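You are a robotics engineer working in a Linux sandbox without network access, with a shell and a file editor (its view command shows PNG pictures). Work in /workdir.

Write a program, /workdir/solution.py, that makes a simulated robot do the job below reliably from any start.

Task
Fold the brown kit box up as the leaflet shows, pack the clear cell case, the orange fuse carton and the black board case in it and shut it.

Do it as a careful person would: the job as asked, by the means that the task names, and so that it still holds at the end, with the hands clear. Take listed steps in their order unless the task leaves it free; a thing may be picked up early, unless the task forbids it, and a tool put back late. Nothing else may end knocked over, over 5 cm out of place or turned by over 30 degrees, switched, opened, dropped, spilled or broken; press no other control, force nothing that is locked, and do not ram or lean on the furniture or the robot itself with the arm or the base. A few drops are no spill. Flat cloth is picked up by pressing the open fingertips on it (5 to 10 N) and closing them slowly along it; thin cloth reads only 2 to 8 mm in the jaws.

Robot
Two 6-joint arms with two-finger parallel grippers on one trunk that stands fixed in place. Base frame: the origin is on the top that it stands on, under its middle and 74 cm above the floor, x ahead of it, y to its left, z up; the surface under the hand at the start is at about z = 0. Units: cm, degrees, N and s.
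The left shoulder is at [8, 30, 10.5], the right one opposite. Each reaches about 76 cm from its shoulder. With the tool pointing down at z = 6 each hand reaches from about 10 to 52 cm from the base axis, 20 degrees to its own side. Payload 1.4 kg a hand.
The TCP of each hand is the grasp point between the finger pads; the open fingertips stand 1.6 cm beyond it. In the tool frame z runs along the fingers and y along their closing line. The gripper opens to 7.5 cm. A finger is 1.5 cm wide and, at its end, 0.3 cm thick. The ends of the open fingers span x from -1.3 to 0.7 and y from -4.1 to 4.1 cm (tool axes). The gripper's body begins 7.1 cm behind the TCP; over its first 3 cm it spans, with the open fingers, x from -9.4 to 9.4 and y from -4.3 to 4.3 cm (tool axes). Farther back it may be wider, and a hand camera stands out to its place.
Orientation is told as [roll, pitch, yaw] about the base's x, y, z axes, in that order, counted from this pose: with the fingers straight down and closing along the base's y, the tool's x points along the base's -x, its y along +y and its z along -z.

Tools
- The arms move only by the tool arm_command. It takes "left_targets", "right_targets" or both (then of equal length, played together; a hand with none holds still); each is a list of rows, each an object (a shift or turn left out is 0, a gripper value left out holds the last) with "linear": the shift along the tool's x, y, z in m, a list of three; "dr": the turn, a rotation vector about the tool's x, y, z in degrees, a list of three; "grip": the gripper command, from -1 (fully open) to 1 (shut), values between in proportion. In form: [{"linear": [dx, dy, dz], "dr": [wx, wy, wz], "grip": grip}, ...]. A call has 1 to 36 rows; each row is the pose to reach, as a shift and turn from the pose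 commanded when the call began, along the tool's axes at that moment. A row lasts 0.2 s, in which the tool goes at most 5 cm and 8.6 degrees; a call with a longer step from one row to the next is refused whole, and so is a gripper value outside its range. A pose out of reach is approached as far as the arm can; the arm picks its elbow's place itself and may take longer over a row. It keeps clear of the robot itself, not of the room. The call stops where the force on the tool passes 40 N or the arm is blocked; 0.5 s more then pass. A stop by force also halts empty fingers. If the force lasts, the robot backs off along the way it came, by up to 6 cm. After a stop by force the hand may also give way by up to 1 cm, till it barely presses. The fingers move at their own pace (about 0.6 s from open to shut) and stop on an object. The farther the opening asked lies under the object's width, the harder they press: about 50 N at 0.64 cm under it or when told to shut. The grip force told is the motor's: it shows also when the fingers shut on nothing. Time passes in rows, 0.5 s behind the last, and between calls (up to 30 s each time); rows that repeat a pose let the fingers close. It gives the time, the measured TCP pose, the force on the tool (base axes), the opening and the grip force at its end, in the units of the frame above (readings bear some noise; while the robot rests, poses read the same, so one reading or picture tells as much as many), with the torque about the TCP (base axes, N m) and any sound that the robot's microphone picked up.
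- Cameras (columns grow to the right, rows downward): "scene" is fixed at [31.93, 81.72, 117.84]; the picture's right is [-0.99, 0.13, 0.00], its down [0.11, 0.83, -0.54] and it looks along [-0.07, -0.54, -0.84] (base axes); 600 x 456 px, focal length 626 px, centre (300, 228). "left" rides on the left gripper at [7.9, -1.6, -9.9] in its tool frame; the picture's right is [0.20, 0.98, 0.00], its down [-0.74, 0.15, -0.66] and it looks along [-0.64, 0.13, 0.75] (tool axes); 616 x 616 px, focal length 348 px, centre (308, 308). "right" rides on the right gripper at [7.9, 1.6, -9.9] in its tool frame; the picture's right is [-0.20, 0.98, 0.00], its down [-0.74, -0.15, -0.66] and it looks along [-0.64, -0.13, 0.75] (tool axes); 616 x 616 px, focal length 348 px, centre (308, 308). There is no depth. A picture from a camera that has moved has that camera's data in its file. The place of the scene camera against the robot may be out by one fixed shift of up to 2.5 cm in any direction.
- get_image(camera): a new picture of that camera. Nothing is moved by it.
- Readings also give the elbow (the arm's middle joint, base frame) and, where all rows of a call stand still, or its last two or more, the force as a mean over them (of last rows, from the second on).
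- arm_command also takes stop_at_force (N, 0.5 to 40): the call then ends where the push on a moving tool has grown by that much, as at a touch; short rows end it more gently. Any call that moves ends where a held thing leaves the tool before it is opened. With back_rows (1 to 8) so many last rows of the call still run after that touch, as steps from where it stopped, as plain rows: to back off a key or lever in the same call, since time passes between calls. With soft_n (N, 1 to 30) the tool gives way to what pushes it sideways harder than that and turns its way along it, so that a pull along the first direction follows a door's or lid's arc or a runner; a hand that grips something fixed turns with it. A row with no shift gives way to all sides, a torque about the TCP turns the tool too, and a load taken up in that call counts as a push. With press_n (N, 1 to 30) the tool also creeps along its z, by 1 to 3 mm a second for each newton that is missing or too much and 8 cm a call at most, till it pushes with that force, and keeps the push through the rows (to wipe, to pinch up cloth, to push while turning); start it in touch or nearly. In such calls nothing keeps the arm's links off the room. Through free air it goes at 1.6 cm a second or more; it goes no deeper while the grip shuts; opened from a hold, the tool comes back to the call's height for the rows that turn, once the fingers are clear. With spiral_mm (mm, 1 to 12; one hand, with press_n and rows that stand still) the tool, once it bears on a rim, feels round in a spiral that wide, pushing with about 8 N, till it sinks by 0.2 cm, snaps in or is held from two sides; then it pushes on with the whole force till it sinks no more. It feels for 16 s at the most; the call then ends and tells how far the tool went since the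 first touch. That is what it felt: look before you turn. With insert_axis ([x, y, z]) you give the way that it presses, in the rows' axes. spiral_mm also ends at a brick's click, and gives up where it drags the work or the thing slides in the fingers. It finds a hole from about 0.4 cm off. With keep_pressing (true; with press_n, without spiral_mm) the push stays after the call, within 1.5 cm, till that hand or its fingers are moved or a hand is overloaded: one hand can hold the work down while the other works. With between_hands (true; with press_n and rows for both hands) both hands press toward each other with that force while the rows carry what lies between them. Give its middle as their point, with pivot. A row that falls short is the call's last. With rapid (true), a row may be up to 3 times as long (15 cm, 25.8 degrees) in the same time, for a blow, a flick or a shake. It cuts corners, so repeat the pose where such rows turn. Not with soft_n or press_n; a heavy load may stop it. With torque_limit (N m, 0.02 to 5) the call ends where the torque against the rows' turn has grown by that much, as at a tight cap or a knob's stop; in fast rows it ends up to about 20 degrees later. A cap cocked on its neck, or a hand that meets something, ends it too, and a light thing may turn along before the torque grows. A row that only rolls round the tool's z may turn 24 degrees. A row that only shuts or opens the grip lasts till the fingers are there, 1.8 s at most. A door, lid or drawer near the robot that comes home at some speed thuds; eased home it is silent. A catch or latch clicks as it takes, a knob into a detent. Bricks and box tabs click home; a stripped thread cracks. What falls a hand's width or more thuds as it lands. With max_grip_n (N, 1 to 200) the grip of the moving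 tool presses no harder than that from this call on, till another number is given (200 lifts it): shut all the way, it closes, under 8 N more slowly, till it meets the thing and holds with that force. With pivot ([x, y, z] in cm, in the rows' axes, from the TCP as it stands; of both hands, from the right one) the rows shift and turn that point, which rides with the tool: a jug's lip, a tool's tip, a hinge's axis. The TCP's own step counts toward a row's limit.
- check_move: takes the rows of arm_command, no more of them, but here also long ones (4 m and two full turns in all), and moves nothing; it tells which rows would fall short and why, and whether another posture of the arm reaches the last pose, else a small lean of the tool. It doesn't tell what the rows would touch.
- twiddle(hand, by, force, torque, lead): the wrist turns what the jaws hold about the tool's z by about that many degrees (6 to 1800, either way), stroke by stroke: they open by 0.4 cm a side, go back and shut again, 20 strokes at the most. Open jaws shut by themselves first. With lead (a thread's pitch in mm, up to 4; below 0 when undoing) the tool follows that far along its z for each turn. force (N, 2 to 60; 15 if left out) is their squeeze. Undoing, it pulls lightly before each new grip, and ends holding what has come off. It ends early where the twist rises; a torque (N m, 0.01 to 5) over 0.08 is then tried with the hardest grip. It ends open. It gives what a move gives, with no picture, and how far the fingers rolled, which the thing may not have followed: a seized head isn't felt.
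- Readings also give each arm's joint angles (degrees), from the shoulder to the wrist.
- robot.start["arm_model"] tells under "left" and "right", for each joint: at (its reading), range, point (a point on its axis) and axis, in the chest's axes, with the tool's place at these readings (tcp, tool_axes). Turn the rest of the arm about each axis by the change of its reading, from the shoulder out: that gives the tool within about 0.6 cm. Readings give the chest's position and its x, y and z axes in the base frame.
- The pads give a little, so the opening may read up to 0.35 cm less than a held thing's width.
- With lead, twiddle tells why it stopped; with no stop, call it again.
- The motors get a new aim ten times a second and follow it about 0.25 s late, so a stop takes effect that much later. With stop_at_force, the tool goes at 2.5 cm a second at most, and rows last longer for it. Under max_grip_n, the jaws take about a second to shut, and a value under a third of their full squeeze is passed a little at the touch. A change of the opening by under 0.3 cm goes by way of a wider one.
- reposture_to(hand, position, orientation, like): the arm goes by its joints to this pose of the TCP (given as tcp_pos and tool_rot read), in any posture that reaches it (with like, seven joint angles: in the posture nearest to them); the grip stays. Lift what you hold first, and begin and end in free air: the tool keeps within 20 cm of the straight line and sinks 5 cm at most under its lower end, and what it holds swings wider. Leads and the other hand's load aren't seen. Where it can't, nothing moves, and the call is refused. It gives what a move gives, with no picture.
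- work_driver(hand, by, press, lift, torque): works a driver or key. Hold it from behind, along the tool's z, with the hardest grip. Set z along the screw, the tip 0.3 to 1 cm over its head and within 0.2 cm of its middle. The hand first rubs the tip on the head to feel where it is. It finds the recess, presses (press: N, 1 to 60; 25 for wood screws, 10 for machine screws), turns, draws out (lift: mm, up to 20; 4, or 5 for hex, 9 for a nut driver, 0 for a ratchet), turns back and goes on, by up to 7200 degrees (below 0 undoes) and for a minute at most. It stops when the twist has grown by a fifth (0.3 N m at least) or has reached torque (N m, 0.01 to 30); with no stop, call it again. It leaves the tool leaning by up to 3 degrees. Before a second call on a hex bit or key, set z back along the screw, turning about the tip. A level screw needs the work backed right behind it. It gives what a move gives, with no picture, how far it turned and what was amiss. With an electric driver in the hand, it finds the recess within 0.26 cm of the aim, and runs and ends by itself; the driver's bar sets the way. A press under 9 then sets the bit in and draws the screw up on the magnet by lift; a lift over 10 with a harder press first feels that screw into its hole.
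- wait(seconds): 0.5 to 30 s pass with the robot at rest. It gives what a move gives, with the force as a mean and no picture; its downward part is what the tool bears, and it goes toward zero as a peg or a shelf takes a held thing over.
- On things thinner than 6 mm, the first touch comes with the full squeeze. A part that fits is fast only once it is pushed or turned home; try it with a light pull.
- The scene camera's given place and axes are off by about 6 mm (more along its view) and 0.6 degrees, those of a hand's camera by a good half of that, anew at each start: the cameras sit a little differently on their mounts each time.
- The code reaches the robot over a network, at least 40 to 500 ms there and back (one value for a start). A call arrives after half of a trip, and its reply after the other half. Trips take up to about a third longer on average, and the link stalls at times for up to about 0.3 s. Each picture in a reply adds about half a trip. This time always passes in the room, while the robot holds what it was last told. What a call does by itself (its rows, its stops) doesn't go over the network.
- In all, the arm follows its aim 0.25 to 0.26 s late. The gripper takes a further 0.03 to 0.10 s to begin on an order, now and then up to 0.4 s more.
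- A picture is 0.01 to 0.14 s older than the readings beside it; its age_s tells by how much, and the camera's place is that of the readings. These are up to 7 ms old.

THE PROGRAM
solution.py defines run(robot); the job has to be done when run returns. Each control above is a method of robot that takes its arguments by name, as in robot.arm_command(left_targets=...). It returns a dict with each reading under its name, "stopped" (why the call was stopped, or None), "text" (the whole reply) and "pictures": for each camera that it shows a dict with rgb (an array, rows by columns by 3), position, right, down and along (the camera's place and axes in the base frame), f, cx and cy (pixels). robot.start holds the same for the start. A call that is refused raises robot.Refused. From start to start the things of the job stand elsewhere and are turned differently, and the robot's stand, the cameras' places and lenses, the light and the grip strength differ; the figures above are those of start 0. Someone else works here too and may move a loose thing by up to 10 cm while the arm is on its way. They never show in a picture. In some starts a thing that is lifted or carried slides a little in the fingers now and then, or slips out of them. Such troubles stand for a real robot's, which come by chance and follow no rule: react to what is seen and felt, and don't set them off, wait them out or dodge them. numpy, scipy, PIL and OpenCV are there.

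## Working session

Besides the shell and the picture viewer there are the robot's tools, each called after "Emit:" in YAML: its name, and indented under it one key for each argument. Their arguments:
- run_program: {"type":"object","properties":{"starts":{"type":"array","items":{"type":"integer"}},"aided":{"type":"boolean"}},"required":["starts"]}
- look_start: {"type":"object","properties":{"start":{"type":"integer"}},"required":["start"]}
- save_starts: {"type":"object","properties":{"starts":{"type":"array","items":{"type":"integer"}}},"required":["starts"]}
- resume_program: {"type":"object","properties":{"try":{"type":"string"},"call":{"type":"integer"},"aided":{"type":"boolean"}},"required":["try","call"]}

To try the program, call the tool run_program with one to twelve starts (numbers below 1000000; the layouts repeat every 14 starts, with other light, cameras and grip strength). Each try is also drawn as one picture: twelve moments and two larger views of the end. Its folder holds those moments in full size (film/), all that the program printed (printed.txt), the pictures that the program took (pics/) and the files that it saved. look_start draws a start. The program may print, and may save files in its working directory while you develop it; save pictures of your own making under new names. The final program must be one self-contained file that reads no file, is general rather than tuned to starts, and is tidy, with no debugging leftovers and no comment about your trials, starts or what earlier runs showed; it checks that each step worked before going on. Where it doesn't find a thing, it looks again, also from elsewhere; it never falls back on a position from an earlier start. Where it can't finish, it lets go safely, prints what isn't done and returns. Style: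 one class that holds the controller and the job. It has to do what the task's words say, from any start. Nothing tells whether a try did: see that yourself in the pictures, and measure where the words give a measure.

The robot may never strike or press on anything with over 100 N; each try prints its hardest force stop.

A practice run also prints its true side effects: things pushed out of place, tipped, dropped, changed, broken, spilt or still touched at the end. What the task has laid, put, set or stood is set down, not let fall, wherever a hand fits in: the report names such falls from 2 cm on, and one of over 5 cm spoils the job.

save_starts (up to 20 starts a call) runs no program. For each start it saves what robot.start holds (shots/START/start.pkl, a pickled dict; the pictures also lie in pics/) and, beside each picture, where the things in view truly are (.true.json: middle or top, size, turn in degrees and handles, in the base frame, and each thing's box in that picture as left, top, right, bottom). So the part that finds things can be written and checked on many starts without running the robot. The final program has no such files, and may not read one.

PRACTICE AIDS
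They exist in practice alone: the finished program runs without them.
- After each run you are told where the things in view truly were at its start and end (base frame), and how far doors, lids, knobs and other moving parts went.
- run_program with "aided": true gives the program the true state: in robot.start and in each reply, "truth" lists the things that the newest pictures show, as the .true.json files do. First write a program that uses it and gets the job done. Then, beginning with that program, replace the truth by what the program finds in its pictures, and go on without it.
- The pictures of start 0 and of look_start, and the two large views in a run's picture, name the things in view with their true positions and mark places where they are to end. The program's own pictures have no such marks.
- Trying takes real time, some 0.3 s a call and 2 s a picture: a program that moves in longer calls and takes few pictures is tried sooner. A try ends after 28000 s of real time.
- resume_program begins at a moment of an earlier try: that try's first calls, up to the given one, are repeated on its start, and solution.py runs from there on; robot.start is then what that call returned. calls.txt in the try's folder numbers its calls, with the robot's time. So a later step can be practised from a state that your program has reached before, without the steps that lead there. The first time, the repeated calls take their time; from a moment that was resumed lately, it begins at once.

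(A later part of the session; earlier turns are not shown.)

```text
truly, at the start (base frame, cm): brown kit box middle [28.8, 31.4, 0.2], turned -137.0 degrees; clear cell case middle [54.3, 50.1, 1.2], turned -45.0 degrees; brown kit box inside top [28.9, 31.3, 0.3], turned -137.0 degrees; orange fuse carton middle [33.9, 54.2, 1.4], turned -21.0 degrees; black board case middle [9.5, 17.4, 1.1], turned -45.0 degrees; brown kit box inner wall middle [20.0, 40.9, 0.2], turned to 0.0 degrees (shut 90.0, open 0.0); brown kit box wall top middle [21.5, 39.2, 0.2], turned to -0.0 degrees (shut 90.0, open 0.0); brown kit box left front ear middle [31.1, 45.2, 0.2], turned to 0.0 degrees (shut 90.0, open 0.0); brown kit box front wall middle [23.1, 37.6, 0.2], turned to -0.0 degrees (shut 90.0, open 0.0); brown kit box left side middle [36.9, 39.0, 0.2], turned to 0.0 degrees (shut 90.0, open 0.0); brown kit box right side middle [20.6, 23.9, 0.2], turned to 0.0 degrees (shut 90.0, open 0.0); leaflet middle [53.1, -4.0, 13.3], turned -133.0 degrees; brown kit box left back ear middle [42.5, 32.9, 0.2], turned to 0.0 degrees (shut 90.0, open 0.0); brown kit box back wall middle [34.5, 25.3, 0.2], turned to -0.0 degrees (shut 90.0, open 0.0); brown kit box right back ear middle [26.3, 17.8, 0.2], turned to 0.0 degrees (shut 90.0, open 0.0)
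truly, at the end (base frame, cm): brown kit box middle [24.1, 13.7, 0.2], turned 166.0 degrees; clear cell case middle [27.9, 13.1, 1.5], turned 167.0 degrees; brown kit box inside top [24.1, 13.6, 0.3], turned 166.0 degrees; orange fuse carton middle [24.1, 13.9, 1.7], turned 167.0 degrees; black board case middle [18.8, 14.6, 1.4], turned 167.0 degrees; brown kit box wall top middle [25.7, 19.7, 4.1], turned to 84.5 degrees (shut 90.0, open 0.0); brown kit box right front ear middle [19.1, 21.3, 2.2], turned to 89.5 degrees (shut 90.0, open 0.0); brown kit box lid flap middle [19.3, -5.0, 10.2], turned to 52.8 degrees (shut 90.0, open 0.0); brown kit box front wall middle [25.7, 20.0, 2.1], turned to 89.2 degrees (shut 90.0, open 0.0); brown kit box inner wall middle [25.6, 19.3, 2.2], turned to 94.4 degrees (shut 90.0, open 0.0); brown kit box right side middle [15.2, 16.0, 2.1], turned to 88.5 degrees (shut 90.0, open 0.0); brown kit box right back ear middle [15.9, 9.5, 2.1], turned to 88.2 degrees (shut 90.0, open 0.0); brown kit box left lid wing middle [28.8, -2.0, 6.3], turned to 102.1 degrees (shut 90.0, open 0.0); brown kit box left side middle [33.0, 11.5, 2.1], turned to 89.2 degrees (shut 90.0, open 0.0); brown kit box lid middle [20.5, -0.5, 5.1], turned to 20.1 degrees (shut 90.0, open 0.0); brown kit box right lid wing middle [12.5, 2.2, 6.3], turned to 101.2 degrees (shut 90.0, open 0.0)
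truly, parts that move: brown kit box inner wall turns from 90 (shut) to 0 (open) degrees: 0 at the start, 0 to 111.6 on the way, 94.4 at the end; brown kit box wall top turns from 90 (shut) to 0 (open) degrees: -0 at the start, -0 to 96.1 on the way, 84.5 at the end; brown kit box left front ear turns from 90 (shut) to 0 (open) degrees: 0 at the start, -27.1 to 153.4 on the way, 89.5 at the end; brown kit box front wall turns from 90 (shut) to 0 (open) degrees: -0 at the start, -0.1 to 90.7 on the way, 89.2 at the end; brown kit box left side turns from 90 (shut) to 0 (open) degrees: 0 at the start, 0 to 145.7 on the way, 89.2 at the end; brown kit box right side turns from 90 (shut) to 0 (open) degrees: 0 at the start, 0 to 158.2 on the way, 88.5 at the end; brown kit box left back ear turns from 90 (shut) to 0 (open) degrees: 0 at the start, -27 to 144.9 on the way, 84.5 at the end; brown kit box back wall turns from 90 (shut) to 0 (open) degrees: -0 at the start, -0.7 to 90.7 on the way, 18.3 at the end
clear cell case: the clear cell case is not where it was
Not done: the step "lid" and those after it, because it did not succeed in 6 tries.

start 119: the program ran to its end; ended at 1649 s after 888 calls; force stops 0; side effects: none; picture: runs/080_start119/film.png
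truly, at the start (base frame, cm): brown kit box middle [27.0, 19.9, 0.2], turned -98.0 degrees; clear cell case middle [51.6, 34.4, 1.2], turned -41.0 degrees; brown kit box inside top [27.2, 19.9, 0.3], turned -98.0 degrees; orange fuse carton middle [44.2, 40.7, 1.4], turned 139.0 degrees; black board case middle [10.9, 4.6, 1.1], turned -116.0 degrees; brown kit box left back ear middle [36.9, 29.7, 0.2], turned to 0.0 degrees (shut 90.0, open 0.0); brown kit box left lid wing middle [44.8, 27.5, 0.2], turned to 0.0 degrees (shut 90.0, open 0.0); brown kit box left side middle [28.6, 30.9, 0.2], turned to 0.0 degrees (shut 90.0, open 0.0); brown kit box back wall middle [35.3, 18.7, 0.2], turned to -0.0 degrees (shut 90.0, open 0.0); brown kit box lid middle [43.1, 17.6, 0.2], turned to -0.0 degrees (shut 90.0, open 0.0); brown kit box lid flap middle [50.4, 16.5, 0.2], turned to 0.0 degrees (shut 90.0, open 0.0); brown kit box left front ear middle [20.2, 32.1, 0.2], turned to 0.0 degrees (shut 90.0, open 0.0); brown kit box right back ear middle [33.6, 7.8, 0.2], turned to 0.0 degrees (shut 90.0, open 0.0); brown kit box front wall middle [18.7, 21.2, 0.2], turned to -0.0 degrees (shut 90.0, open 0.0); brown kit box wall top middle [16.5, 21.5, 0.2], turned to -0.0 degrees (shut 90.0, open 0.0); brown kit box right side middle [25.4, 8.9, 0.2], turned to 0.0 degrees (shut 90.0, open 0.0)
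truly, at the end (base frame, cm): brown kit box middle [25.9, 3.4, 0.2], turned 91.0 degrees; brown kit box inside top [25.8, 3.4, 0.3], turned 91.0 degrees; brown kit box right lid wing middle [25.3, 11.9, 2.5], turned to 98.2 degrees (shut 90.0, open 0.0); brown kit box right side middle [25.7, 12.6, 2.1], turned to 89.7 degrees (shut 90.0, open 0.0); brown kit box right back ear middle [19.7, 10.2, 2.1], turned to 89.3 degrees (shut 90.0, open 0.0); brown kit box lid middle [25.2, 3.4, 3.9], turned to 94.3 degrees (shut 90.0, open 0.0); brown kit box left side middle [26.1, -5.7, 2.1], turned to 89.7 degrees (shut 90.0, open 0.0); brown kit box wall top middle [32.0, 3.6, 4.1], turned to 83.6 degrees (shut 90.0, open 0.0); brown kit box back wall middle [19.4, 3.3, 2.1], turned to 86.9 degrees (shut 90.0, open 0.0); brown kit box lid flap middle [31.2, 3.5, 2.3], turned to 85.0 degrees (shut 90.0, open 0.0); brown kit box inner wall middle [31.6, 3.6, 2.2], turned to 95.3 degrees (shut 90.0, open 0.0); brown kit box front wall middle [32.4, 3.6, 2.1], turned to 89.2 degrees (shut 90.0, open 0.0)
truly, parts that move: brown kit box left back ear turns from 90 (shut) to 0 (open) degrees: 0 at the start, -35.5 to 157.6 on the way, 89.3 at the end; brown kit box left lid wing turns from 90 (shut) to 0 (open) degrees: 0 at the start, 0 to 167.7 on the way, 98.9 at the end; brown kit box left side turns from 90 (shut) to 0 (open) degrees: 0 at the start, -0.1 to 148.2 on the way, 89.7 at the end; brown kit box back wall turns from 90 (shut) to 0 (open) degrees: -0 at the start, -0.3 to 90.8 on the way, 86.9 at the end; brown kit box lid turns from 90 (shut) to 0 (open) degrees: -0 at the start, -3.6 to 94.6 on the way, 94.3 at the end; brown kit box lid flap turns from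 90 (shut) to 0 (open) degrees: 0 at the start, 0 to 126.9 on the way, 85 at the end; brown kit box left front ear turns from 90 (shut) to 0 (open) degrees: 0 at the start, -35.5 to 152.2 on the way, 89.5 at the end; brown kit box right back ear turns from 90 (shut) to 0 (open) degrees: 0 at the start, -49.4 to 153.3 on the way, 89.3 at the end
The box is folded, packed and shut.

start 120: the program ran to its end; ended at 1796 s after 978 calls; force stops 0; side effects: none; picture: runs/080_start120/film.png
truly, at the start (base frame, cm): brown kit box middle [30.5, 26.4, 0.2], turned 162.0 degrees; clear cell case middle [50.1, 37.3, 1.2], turned -80.0 degrees; brown kit box inside top [30.5, 26.3, 0.3], turned 162.0 degrees; orange fuse carton middle [43.7, 60.5, 1.4], turned 115.0 degrees; black board case middle [5.1, 14.0, 1.1], turned -124.0 degrees; brown kit box left front ear middle [43.7, 31.0, 0.2], turned to 0.0 degrees (shut 90.0, open 0.0); brown kit box left side middle [41.1, 22.9, 0.2], turned to 0.0 degrees (shut 90.0, open 0.0); brown kit box front wall middle [33.2, 34.4, 0.2], turned to -0.0 degrees (shut 90.0, open 0.0); brown kit box wall top middle [33.9, 36.6, 0.2], turned to -0.0 degrees (shut 90.0, open 0.0); brown kit box inner wall middle [34.6, 38.7, 0.2], turned to 0.0 degrees (shut 90.0, open 0.0); brown kit box left back ear middle [38.4, 15.1, 0.2], turned to 0.0 degrees (shut 90.0, open 0.0); brown kit box back wall middle [27.9, 18.5, 0.2], turned to -0.0 degrees (shut 90.0, open 0.0); brown kit box right front ear middle [22.7, 38.0, 0.2], turned to 0.0 degrees (shut 90.0, open 0.0); brown kit box right side middle [20.0, 29.9, 0.2], turned to 0.0 degrees (shut 90.0, open 0.0); brown kit box left lid wing middle [34.9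, 7.6, 0.2], turned to 0.0 degrees (shut 90.0, open 0.0); brown kit box lid middle [25.4, 11.0, 0.2], turned to -0.0 degrees (shut 90.0, open 0.0)
truly, at the end (base frame, cm): brown kit box middle [25.0, 3.0, 0.2], turned 91.0 degrees; brown kit box right lid wing middle [24.4, 11.4, 2.5], turned to 100.9 degrees (shut 90.0, open 0.0); brown kit box right side middle [24.9, 12.1, 2.1], turned to 90.6 degrees (shut 90.0, open 0.0); brown kit box right back ear middle [18.8, 9.8, 2.1], turned to 89.3 degrees (shut 90.0, open 0.0); brown kit box left side middle [25.0, -6.2, 2.1], turned to 90.8 degrees (shut 90.0, open 0.0); brown kit box lid middle [24.2, 3.0, 3.9], turned to 94.3 degrees (shut 90.0, open 0.0); brown kit box wall top middle [31.1, 3.0, 4.1], turned to 85.1 degrees (shut 90.0, open 0.0); brown kit box back wall middle [18.4, 2.9, 2.1], turned to 86.9 degrees (shut 90.0, open 0.0); brown kit box lid flap middle [30.2, 3.0, 2.3], turned to 85.0 degrees (shut 90.0, open 0.0); brown kit box inner wall middle [30.7, 3.0, 2.2], turned to 93.8 degrees (shut 90.0, open 0.0); brown kit box front wall middle [31.4, 3.0, 2.1], turned to 89.2 degrees (shut 90.0, open 0.0)
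truly, parts that move: brown kit box left front ear turns from 90 (shut) to 0 (open) degrees: 0 at the start, -59.9 to 156.2 on the way, 89.5 at the end; brown kit box left side turns from 90 (shut) to 0 (open) degrees: 0 at the start, 0 to 154.9 on the way, 90.8 at the end; brown kit box front wall turns from 90 (shut) to 0 (open) degrees: -0 at the start, -0.1 to 90.7 on the way, 89.2 at the end; brown kit box wall top turns from 90 (shut) to 0 (open) degrees: -0 at the start, -0 to 98.2 on the way, 85.1 at the end; brown kit box inner wall turns from 90 (shut) to 0 (open) degrees: 0 at the start, 0 to 111.6 on the way, 93.8 at the end; brown kit box left back ear turns from 90 (shut) to 0 (open) degrees: 0 at the start, -59.9 to 155 on the way, 89.3 at the end; brown kit box back wall turns from 90 (shut) to 0 (open) degrees: -0 at the start, -0.8 to 90.7 on the way, 86.9 at the end; brown kit box right front ear turns from 90 (shut) to 0 (open) degrees: 0 at the start, -71.4 to 155.9 on the way, 89.5 at the end
clear cell case: the clear cell case is not where it was
The box is folded, packed and shut.

start 121: the program ran to its end; ended at 1778 s after 1013 calls; force stops 0; side effects: none; picture: runs/080_start121/film.png
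truly, at the start (base frame, cm): brown kit box middle [20.9, -14.1, 0.2], turned 139.0 degrees; clear cell case middle [0.9, -11.5, 1.2], turned 148.0 degrees; brown kit box inside top [20.8, -14.3, 0.3], turned 139.0 degrees; orange fuse carton middle [20.2, 21.5, 1.4], turned -114.0 degrees; black board case middle [10.8, -47.2, 1.1], turned 38.0 degrees; parts bin middle [53.5, 35.0, 6.3], turned -90.0 degrees; brown kit box left side middle [29.2, -21.5, 0.2], turned to 0.0 degrees (shut 90.0, open 0.0); brown kit box left front ear middle [34.8, -15.1, 0.2], turned to 0.0 degrees (shut 90.0, open 0.0); brown kit box left back ear middle [23.7, -27.7, 0.2], turned to 0.0 degrees (shut 90.0, open 0.0); leaflet middle [54.7, -15.6, 13.3], turned -85.0 degrees; brown kit box left lid wing middle [17.6, -33.2, 0.2], turned to 0.0 degrees (shut 90.0, open 0.0); brown kit box front wall middle [26.4, -7.8, 0.2], turned to -0.0 degrees (shut 90.0, open 0.0); brown kit box back wall middle [15.3, -20.4, 0.2], turned to -0.0 degrees (shut 90.0, open 0.0); brown kit box wall top middle [27.9, -6.1, 0.2], turned to -0.0 degrees (shut 90.0, open 0.0); brown kit box inner wall middle [29.4, -4.4, 0.2], turned to 0.0 degrees (shut 90.0, open 0.0); brown kit box lid middle [10.2, -26.3, 0.2], turned to -0.0 degrees (shut 90.0, open 0.0)
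truly, at the end (base frame, cm): brown kit box middle [24.8, -2.0, 0.2], turned 91.0 degrees; brown kit box left side middle [24.9, -11.1, 2.1], turned to 89.7 degrees (shut 90.0, open 0.0); brown kit box right side middle [24.7, 7.2, 2.1], turned to 89.7 degrees (shut 90.0, open 0.0); brown kit box right lid wing middle [24.2, 6.4, 2.5], turned to 101.4 degrees (shut 90.0, open 0.0); brown kit box right back ear middle [18.6, 4.9, 2.1], turned to 89.3 degrees (shut 90.0, open 0.0); brown kit box lid middle [24.1, -2.0, 3.9], turned to 94.2 degrees (shut 90.0, open 0.0); brown kit box wall top middle [30.9, -1.9, 4.1], turned to 80.0 degrees (shut 90.0, open 0.0); brown kit box back wall middle [18.3, -2.0, 2.1], turned to 86.9 degrees (shut 90.0, open 0.0); brown kit box inner wall middle [30.5, -1.9, 2.3], turned to 98.8 degrees (shut 90.0, open 0.0); brown kit box front wall middle [31.2, -1.9, 2.1], turned to 89.3 degrees (shut 90.0, open 0.0); parts bin middle [53.5, 35.0, 6.3], turned -90.0 degrees; leaflet middle [55.4, -15.6, 13.3], turned -86.0 degrees
truly, parts that move: brown kit box left side turns from 90 (shut) to 0 (open) degrees: 0 at the start, 0 to 152.5 on the way, 89.7 at the end; brown kit box left front ear turns from 90 (shut) to 0 (open) degrees: 0 at the start, -51.6 to 155.6 on the way, 89.5 at the end; brown kit box left back ear turns from 90 (shut) to 0 (open) degrees: 0 at the start, -51.6 to 155.8 on the way, 89.3 at the end; brown kit box left lid wing turns from 90 (shut) to 0 (open) degrees: 0 at the start, 0 to 172 on the way, 101.5 at the end; brown kit box front wall turns from 90 (shut) to 0 (open) degrees: -0 at the start, -0.1 to 90.7 on the way, 89.3 at the end; brown kit box back wall turns from 90 (shut) to 0 (open) degrees: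 -0 at the start, -0.4 to 90.7 on the way, 86.9 at the end; brown kit box wall top turns from 90 (shut) to 0 (open) degrees: -0 at the start, -0 to 95.6 on the way, 80 at the end; brown kit box inner wall turns from 90 (shut) to 0 (open) degrees: 0 at the start, 0 to 114 on the way, 98.8 at the end
clear cell case: the clear cell case is not where it was
clear cell case: no hand can carry the clear cell case
The box is folded, packed and shut.

start 123: the program ran to its end; ended at 2059 s after 1170 calls; force stops 0; side effects: none; picture: runs/080_start123/film.png
truly, at the start (base frame, cm): brown kit box middle [20.1, 15.5, 0.2], turned -46.0 degrees; clear cell case middle [26.7, 46.5, 1.2], turned 118.0 degrees; brown kit box inside top [20.2, 15.6, 0.3], turned -46.0 degrees; orange fuse carton middle [52.5, 32.4, 1.4], turned 139.0 degrees; black board case middle [0.0, 13.4, 1.1], turned -7.0 degrees; brown kit box right front ear middle [21.8, 1.6, 0.2], turned to 0.0 degrees (shut 90.0, open 0.0); brown kit box left lid wing middle [24.8, 34.2, 0.2], turned to 0.0 degrees (shut 90.0, open 0.0); leaflet middle [50.7, 1.1, 13.3], turned -126.0 degrees; brown kit box right side middle [27.9, 7.5, 0.2], turned to 0.0 degrees (shut 90.0, open 0.0); brown kit box left back ear middle [18.3, 29.2, 0.2], turned to 0.0 degrees (shut 90.0, open 0.0); brown kit box lid flap middle [37.0, 32.0, 0.2], turned to 0.0 degrees (shut 90.0, open 0.0); brown kit box inner wall middle [10.9, 6.4, 0.2], turned to 0.0 degrees (shut 90.0, open 0.0); brown kit box wall top middle [12.5, 8.0, 0.2], turned to -0.0 degrees (shut 90.0, open 0.0); brown kit box lid middle [31.7, 26.8, 0.2], turned to -0.0 degrees (shut 90.0, open 0.0); brown kit box front wall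 middle [14.1, 9.6, 0.2], turned to -0.0 degrees (shut 90.0, open 0.0); brown kit box right back ear middle [33.8, 13.4, 0.2], turned to 0.0 degrees (shut 90.0, open 0.0)
truly, at the end (base frame, cm): brown kit box middle [21.5, 19.4, 0.2], turned -174.0 degrees; clear cell case middle [26.8, 18.3, 1.5], turned 5.0 degrees; brown kit box inside top [21.5, 19.3, 0.3], turned -174.0 degrees; orange fuse carton middle [21.9, 18.9, 1.7], turned 4.0 degrees; black board case middle [16.9, 17.6, 1.4], turned 6.0 degrees; brown kit box wall top middle [20.9, 25.5, 4.1], turned to 79.5 degrees (shut 90.0, open 0.0); brown kit box inner wall middle [20.9, 25.1, 2.3], turned to 99.3 degrees (shut 90.0, open 0.0); brown kit box front wall middle [20.9, 25.8, 2.1], turned to 89.3 degrees (shut 90.0, open 0.0); brown kit box lid flap middle [22.9, 4.8, 12.9], turned to 61.2 degrees (shut 90.0, open 0.0); brown kit box left side middle [30.6, 20.3, 2.1], turned to 88.9 degrees (shut 90.0, open 0.0); brown kit box right side middle [12.4, 18.5, 2.1], turned to 89.9 degrees (shut 90.0, open 0.0); brown kit box left lid wing middle [31.1, 8.6, 7.2], turned to 100.1 degrees (shut 90.0, open 0.0); brown kit box left back ear middle [29.0, 14.1, 2.1], turned to 89.9 degrees (shut 90.0, open 0.0); brown kit box lid middle [22.8, 6.6, 6.4], turned to 49.1 degrees (shut 90.0, open 0.0); brown kit box right lid wing middle [13.8, 6.9, 7.2], turned to 83.4 degrees (shut 90.0, open 0.0); brown kit box right back ear middle [15.2, 12.7, 2.1], turned to 90.1 degrees (shut 90.0, open 0.0)
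truly, parts that move: brown kit box right front ear turns from 90 (shut) to 0 (open) degrees: 0 at the start, -68.9 to 152.3 on the way, 89.5 at the end; brown kit box left lid wing turns from 90 (shut) to 0 (open) degrees: 0 at the start, 0 to 169.1 on the way, 100.1 at the end; brown kit box right side turns from 90 (shut) to 0 (open) degrees: 0 at the start, 0 to 157.7 on the way, 89.9 at the end; brown kit box left back ear turns from 90 (shut) to 0 (open) degrees: 0 at the start, -40.7 to 154.3 on the way, 89.9 at the end; brown kit box lid flap turns from 90 (shut) to 0 (open) degrees: 0 at the start, 0 to 106.4 on the way, 61.2 at the end; brown kit box inner wall turns from 90 (shut) to 0 (open) degrees: 0 at the start, 0 to 113 on the way, 99.3 at the end; brown kit box wall top turns from 90 (shut) to 0 (open) degrees: -0 at the start, -0 to 95.2 on the way, 79.5 at the end; brown kit box lid turns from 90 (shut) to 0 (open) degrees: -0 at the start, -3.5 to 102 on the way, 49.1 at the end
black board case: no hand can carry the black board case
reopen: the arms have no room
reopen: the box is nowhere to be seen
reopen: the box is nowhere to be seen
reopen: the arms have no room
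reopen: the box is nowhere to be seen
The box is folded, packed and shut.

start 125: the program ran to its end; ended at 1584 s after 903 calls; force stops 0; side effects: none; picture: runs/080_start125/film.png
truly, at the start (base frame, cm): brown kit box middle [27.9, 29.6, 0.2], turned -81.0 degrees; clear cell case middle [43.5, 52.8, 1.2], turned 92.0 degrees; brown kit box inside top [28.0, 29.6, 0.3], turned -81.0 degrees; orange fuse carton middle [57.9, 42.7, 1.4], turned -95.0 degrees; black board case middle [17.4, 7.7, 1.1], turned -9.0 degrees; brown kit box left side middle [26.0, 40.5, 0.2], turned to 0.0 degrees (shut 90.0, open 0.0); brown kit box left front ear middle [17.7, 39.1, 0.2], turned to 0.0 degrees (shut 90.0, open 0.0); brown kit box left back ear middle [34.2, 41.9, 0.2], turned to 0.0 degrees (shut 90.0, open 0.0); brown kit box left lid wing middle [42.4, 42.3, 0.2], turned to 0.0 degrees (shut 90.0, open 0.0); brown kit box front wall middle [19.6, 28.2, 0.2], turned to -0.0 degrees (shut 90.0, open 0.0); leaflet middle [57.4, 5.5, 13.3], turned -141.0 degrees; brown kit box wall top middle [17.3, 27.8, 0.2], turned to -0.0 degrees (shut 90.0, open 0.0); brown kit box back wall middle [36.1, 30.9, 0.2], turned to -0.0 degrees (shut 90.0, open 0.0); brown kit box inner wall middle [15.1, 27.4, 0.2], turned to 0.0 degrees (shut 90.0, open 0.0); brown kit box lid middle [43.9, 32.2, 0.2], turned to -0.0 degrees (shut 90.0, open 0.0); brown kit box lid flap middle [51.2, 33.4, 0.2], turned to 0.0 degrees (shut 90.0, open 0.0)
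truly, at the end (base frame, cm): brown kit box middle [26.0, 5.2, 0.2], turned 83.0 degrees; brown kit box right lid wing middle [26.6, 13.6, 2.4], turned to 101.5 degrees (shut 90.0, open 0.0); brown kit box right side middle [27.2, 14.3, 2.1], turned to 89.7 degrees (shut 90.0, open 0.0); brown kit box right back ear middle [20.9, 12.8, 2.1], turned to 89.3 degrees (shut 90.0, open 0.0); brown kit box lid middle [25.3, 5.3, 3.8], turned to 95.2 degrees (shut 90.0, open 0.0); brown kit box back wall middle [19.6, 6.0, 2.1], turned to 87.0 degrees (shut 90.0, open 0.0); brown kit box wall top middle [32.1, 4.4, 4.1], turned to 82.3 degrees (shut 90.0, open 0.0); brown kit box lid flap middle [31.2, 4.5, 2.1], turned to 84.3 degrees (shut 90.0, open 0.0); brown kit box inner wall middle [31.7, 4.4, 2.2], turned to 96.6 degrees (shut 90.0, open 0.0); brown kit box front wall middle [32.4, 4.3, 2.1], turned to 89.3 degrees (shut 90.0, open 0.0); brown kit box left side middle [24.8, -3.9, 2.1], turned to 89.7 degrees (shut 90.0, open 0.0)
truly, parts that move: brown kit box left side turns from 90 (shut) to 0 (open) degrees: 0 at the start, 0 to 147.4 on the way, 89.7 at the end; brown kit box left front ear turns from 90 (shut) to 0 (open) degrees: 0 at the start, -32.3 to 150.7 on the way, 89.5 at the end; brown kit box left back ear turns from 90 (shut) to 0 (open) degrees: 0 at the start, -32.2 to 154.5 on the way, 89.3 at the end; brown kit box left lid wing turns from 90 (shut) to 0 (open) degrees: 0 at the start, 0 to 172 on the way, 101.6 at the end; brown kit box front wall turns from 90 (shut) to 0 (open) degrees: -0 at the start, -0.1 to 90.7 on the way, 89.3 at the end; brown kit box wall top turns from 90 (shut) to 0 (open) degrees: -0 at the start, -0 to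 97 on the way, 82.3 at the end; brown kit box back wall turns from 90 (shut) to 0 (open) degrees: -0 at the start, -0.4 to 90.7 on the way, 87 at the end; brown kit box inner wall turns from 90 (shut) to 0 (open) degrees: 0 at the start, 0 to 111.3 on the way, 96.6 at the end
orange fuse carton: the orange fuse carton is not where it was
The box is folded, packed and shut.
```

```bash
cd /workdir; cp solution.py /tmp/solution_080.py; cp -r src /tmp/src_080; cat dev/tail.py | head -120; wc runs/080_start118/log.txt runs/080_start123/log.txt
```

```text
import pickle, time, os, sys, linecache, traceback
np.set_printoptions(precision=1,suppress=True,linewidth=200)
TN={'left side':'left side','right side':'right side','front wall':'front','wall top':'rim','inner wall':'inner','back wall':'back','lid':'lid','lid flap':'flap','left lid wing':'left wing','right lid wing':'right wing',**{f'{a} {b} ear':f'{a} {b} ear' for a in HANDS for b in ('front','back')}}
def short(n): return ''.join(w[0] for w in n.split()).upper() if ' ' in n else n
class Spy:
    def __init__(s,r,g): s.r=r; s.g=g; s.start=r.start; s.Refused=r.Refused; s.n=0; s.pics=0; s.truth={}; s.note(r.start)
    def note(s,o):
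        s.time=o.get('time_s',getattr(s,'time',0))
        for t in o.get('truth') or []: s.truth[t['name']]=t
    def __getattr__(s,k):
        def f(**kw):
            s.n+=1; o=getattr(s.r,k)(**kw); s.note(o); s.pics+=k=='get_image'
            if k in('arm_command','wait','reposture_to'):
                extra=[l for l in o['text'].split('\n') if l and not l.startswith(('time_s','left_','right_','chest','left joints allow','right joints allow','stops so far'))]
                if extra or o['stopped']: s.g.log('    !',[e[:150] for e in extra],o['left_ft_force'],o['right_ft_force'])
            return o
        return f
class Dev(BoxPacker):
    last_step=None; first_step=None
    def __init__(s,robot):
        s.logf=open('log.txt','w'); s.dry=getattr(robot,'__dict__',{}).get('dry'); s.aided=bool(robot.start.get('truth')); s.records=[]; super().__init__(Spy(robot,s))
    def log(s,*a): print(f'#{s.robot.n} t{s.robot.time:.0f}',*a,file=s.logf,flush=True)
    def tfolds(s): return {TN[n[14:]]:t['now'] for n,t in s.robot.truth.items() if 'now' in t and n[14:] in TN}
    def tpose(s):
        t=s.robot.truth.get('brown kit box'); return vec(t['centre'][0],t['centre'][1],wrap(t['yaw']+90)) if t else 0*Z
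    def titem(s,n):
        t=s.robot.truth.get(n); return vec(*t['centre'][:2],t['yaw']+90) if t else 0*Z
    def tl(s):
        t=s.robot.truth.get('brown kit box')
        if not t: return ''
        now=s.tfolds(); old=s.__dict__.setdefault('seen',{}); out=[]
            if abs(v-old.get(k,0))>1.5: out.append(f'{short(k)}={v:.0f}'); old[k]=v
        if distance(s.tpose(),old.get('pose',0*Z))>.35: old['pose']=s.tpose(); out.append(f'box{s.tpose()}')
        return ' '.join(out)+(f" tilt{t['tilt']} z{t['centre'][2]}" if t['tilt'] or t['centre'][2]>.25 else '')
    def st(s,tag,*hands):
        R,t=frame_of(s.pose); out=[]
        for h in hands:
            w=s.here(h); out.append(f"{h[0]} {R.T@(w.tip-t)} e{R.T@(w.tip-s.aim[h].tip)} F{(R.T@vec(*s.readings[h+'_ft_force'])).round(0)} w{w.width:.1f}")
        s.log(tag,*out,'|',s.tl())
    def tag(s):
        f=sys._getframe(2); m=re.findall(r"stages\['(.*?)'\]",linecache.getline(f.f_code.co_filename,f.f_lineno))
        return '  '+('+'.join(m) or f.f_code.co_name)
    def move(s,ways,*a,**k):
        if s.dry and (s.robot.r.sliding or s.robot.r.dragging): ways={h:[eased(w,-.8*Z*(w.force[2]<-3)) for w in l] for h,l in ways.items()}
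        super().move(ways,*a,**k)
    def work(s,ways,*a,**k): tag=s.tag(); super().work(ways,*a,**k); tag.strip()=='lift_edge' or s.st(tag,*ways)
    def follow(s,h,*a,**k): tag=s.tag(); super().follow(h,*a,**k); s.st(tag+f' f{np.linalg.norm(s.aim[h].force):.0f}',h)
    def lag(s,h,push):
        b,c=super().lag(h,push)
        return (-SLACK if s.dry else b),c
    def snap(s,c,p=None):
        v=super().snap(c,p); s.records.append(dict(n=s.robot.n,pic=s.robot.pics,camera=c,state=s.state.copy(),doubt=s.doubt.astype(np.float32),tpose=s.tpose(),tfolds=s.tfolds(),
            readings={k:x for k,x in s.readings.items() if k not in('pictures','truth','text','arm_model')})); return v
    def fit_guesses(s,*a): s.fit=super().fit_guesses(*a); return s.fit
    def rel(s):
        return wrap(s.pose-s.tpose()) if s.aided else s.pose
    def see_box(s,v,g=()):
        p=s.pose; r=super().see_box(v,g); s.log('  see',v.camera,r,s.fit.right,s.fit.wrong,'d',wrap(s.pose-p),'err',s.rel(),{short(k):round(s.folds[k]) for k in (g[0] if g else ())} or ''); return r
    def search_box(s,v,*a): r=super().search_box(v,*a); s.log('  search',v.camera,r,s.pose,'err',s.rel()); return r
    def map_table(s): r=super().map_table(); s.log('  map',r,len(s.blocks)); return r
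    def calibrate(s,h,*a):
        r=super().calibrate(h,*a)
        if r is not None: s.log('CAL',h,r,s.errors[h][:6],s.errors[h][12:21])
        return r
    def see_item(s,n,v,*a):
        r=super().see_item(n,v,*a); d=r[1]-s.titem(n) if r[0] else 0*Z; d[2]=wrap(2*d[2])/2; s.log('  item',n.split()[1],v.camera,round(r[0],2),'err',d); return r
    def station(s,step,*a):
        t=time.process_time(); r=super().station(step,*a); s.log('  station',step,round(r[0],2),r[1],f'cpu{time.process_time()-t:.1f}'); return r
    def bring(s,step,*a):
        p=super().bring(step,*a); w=next(iter(p.stages.values()))[0] if p.stages else None
        s.log('PLAN',step,s.pose,round(p.room,1),p.hand,*((w.tip,w.axes[:,2],w.finger) if w else ()),*[f'hold{h.tip}{h.axes[:,2]}' for h in (p.holds if isinstance(p.holds,list) else [])]); return p
    def slide(s,h,grip,poses):
        s.log(' slide',h,grip.tip,grip.axes[:,2],len(poses),poses[-1])
        if s.dry: s.robot.r.sliding=h
        try: super().slide(h,grip,poses)
        finally:
            if s.dry: s.robot.r.sliding=None
    def carry(s,n,goal,**k):
        s.log('CARRY',n,s.items[n],goal); super().carry(n,goal,**k)
        R,t=frame_of(s.tpose()); T=s.robot.truth.get(n)
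        if T: s.log('  lies',s.in_box(s.items[n]) if k else s.items[n],'truly',R.T@(vec(*T['centre'])-t) if k else T['centre'],wrap(2*(T['yaw']+90-s.tpose()[2]))/2,T['tilt'])
    def drag(s,n):
        s.log('DRAG',n,s.items[n])
        if s.dry: s.robot.r.dragging=True
        try: super().drag(n)
        finally:
            if s.dry: s.robot.r.dragging=False
        s.log('  now',s.items.get(n))
    def lift_edge(s,h,ways): r=BoxPacker.lift_edge(s,h,ways); s.st(f'  lift {r} f{np.linalg.norm(s.aim[h].force):.1f}',h); return r
    def holds_item(s,n,h): s.log('  jaws',h,s.readings[h+'_gripper_width'],s.here(h).tip); return super().holds_item(n,h)
    def let_go(s): s.log('LET GO',repr(sys.exc_info()[1])); super().let_go()
    def inspect(s,h,guesses):
        if s.dry and sys._getframe(1).f_code.co_name!='achieve': s.robot.r.fold({'back':52,'lid':54,'flap':75} if os.environ.get('SPRING') and s.made.count('shut')==1 and s.made[-1]=='shut' else guesses[0])
        super().inspect(h,guesses)
        if s.aided: s.robot.get_image(camera='scene')
        T=s.tfolds(); s.log('SAW',*[f'{short(k)} {s.folds[k]:.0f}/{T.get(k,-99):.0f}±{np.sqrt(s.doubt[i,i]):.1f}' for k,i in zip(guesses[0],fold_slots(guesses[0]))],'|',s.tl())
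    def achieve(s,step,action,done,**k):
        s.count=s.__dict__.get('count',0)+1
        if s.first_step and s.count<s.first_step: return
        if True:
            pickle.dump({k:v for k,v in s.__dict__.items() if k in KEEP}|{'last':{h:tuple(v._replace(mount=tuple(v.mount),colours=v.colours.shape)) for h,v in s.last_views.items()}},open(f'ckpt{s.count:02d}_{s.robot.n}.pkl','wb'))
        s.log('STEP',s.count,step,action.__name__,f'cpu{time.process_time():.0f} pics{s.robot.pics}')
        if s.last_step and s.count>s.last_step: raise Trouble('end of test')
        super().achieve(step,action,done,**k)
    def restore(s,path):
        d=pickle.load(open(path,'rb')); s.state[:]=d.pop('state'); s.first_step=d.pop('count')
        for h,v in d.pop('last').items(): v=View(*v); s.last_views[h]=v._replace(mount=Eye(*v.mount),colours=np.zeros(v.colours,np.uint8))
        s.__dict__.update(d); s.aim={h:s.way_at(h,s.wanted[h],min(OPEN,s.readings[h+'_gripper_width'])) for h in HANDS}; s.survey=lambda:None
    def do_job(s):
        try: super().do_job()
        except Exception: s.log('CRASH',traceback.format_exc()); print('CRASH',traceback.format_exc()[-600:])
        s.log('END',f'cpu{time.process_time():.0f} pics{s.robot.pics}',s.tl())
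        if not s.dry: pickle.dump(s.records,open('records.pkl','wb'))
KEEP='state doubt sent wanted trailing unsettled tints table blocks items made packed mirror clicks count'.split()
def run(robot): Dev(robot).do_job()
   647  10210  49133 runs/080_start118/log.txt
   678  10184  51004 runs/080_start123/log.txt
  1325  20394 100137 total
```

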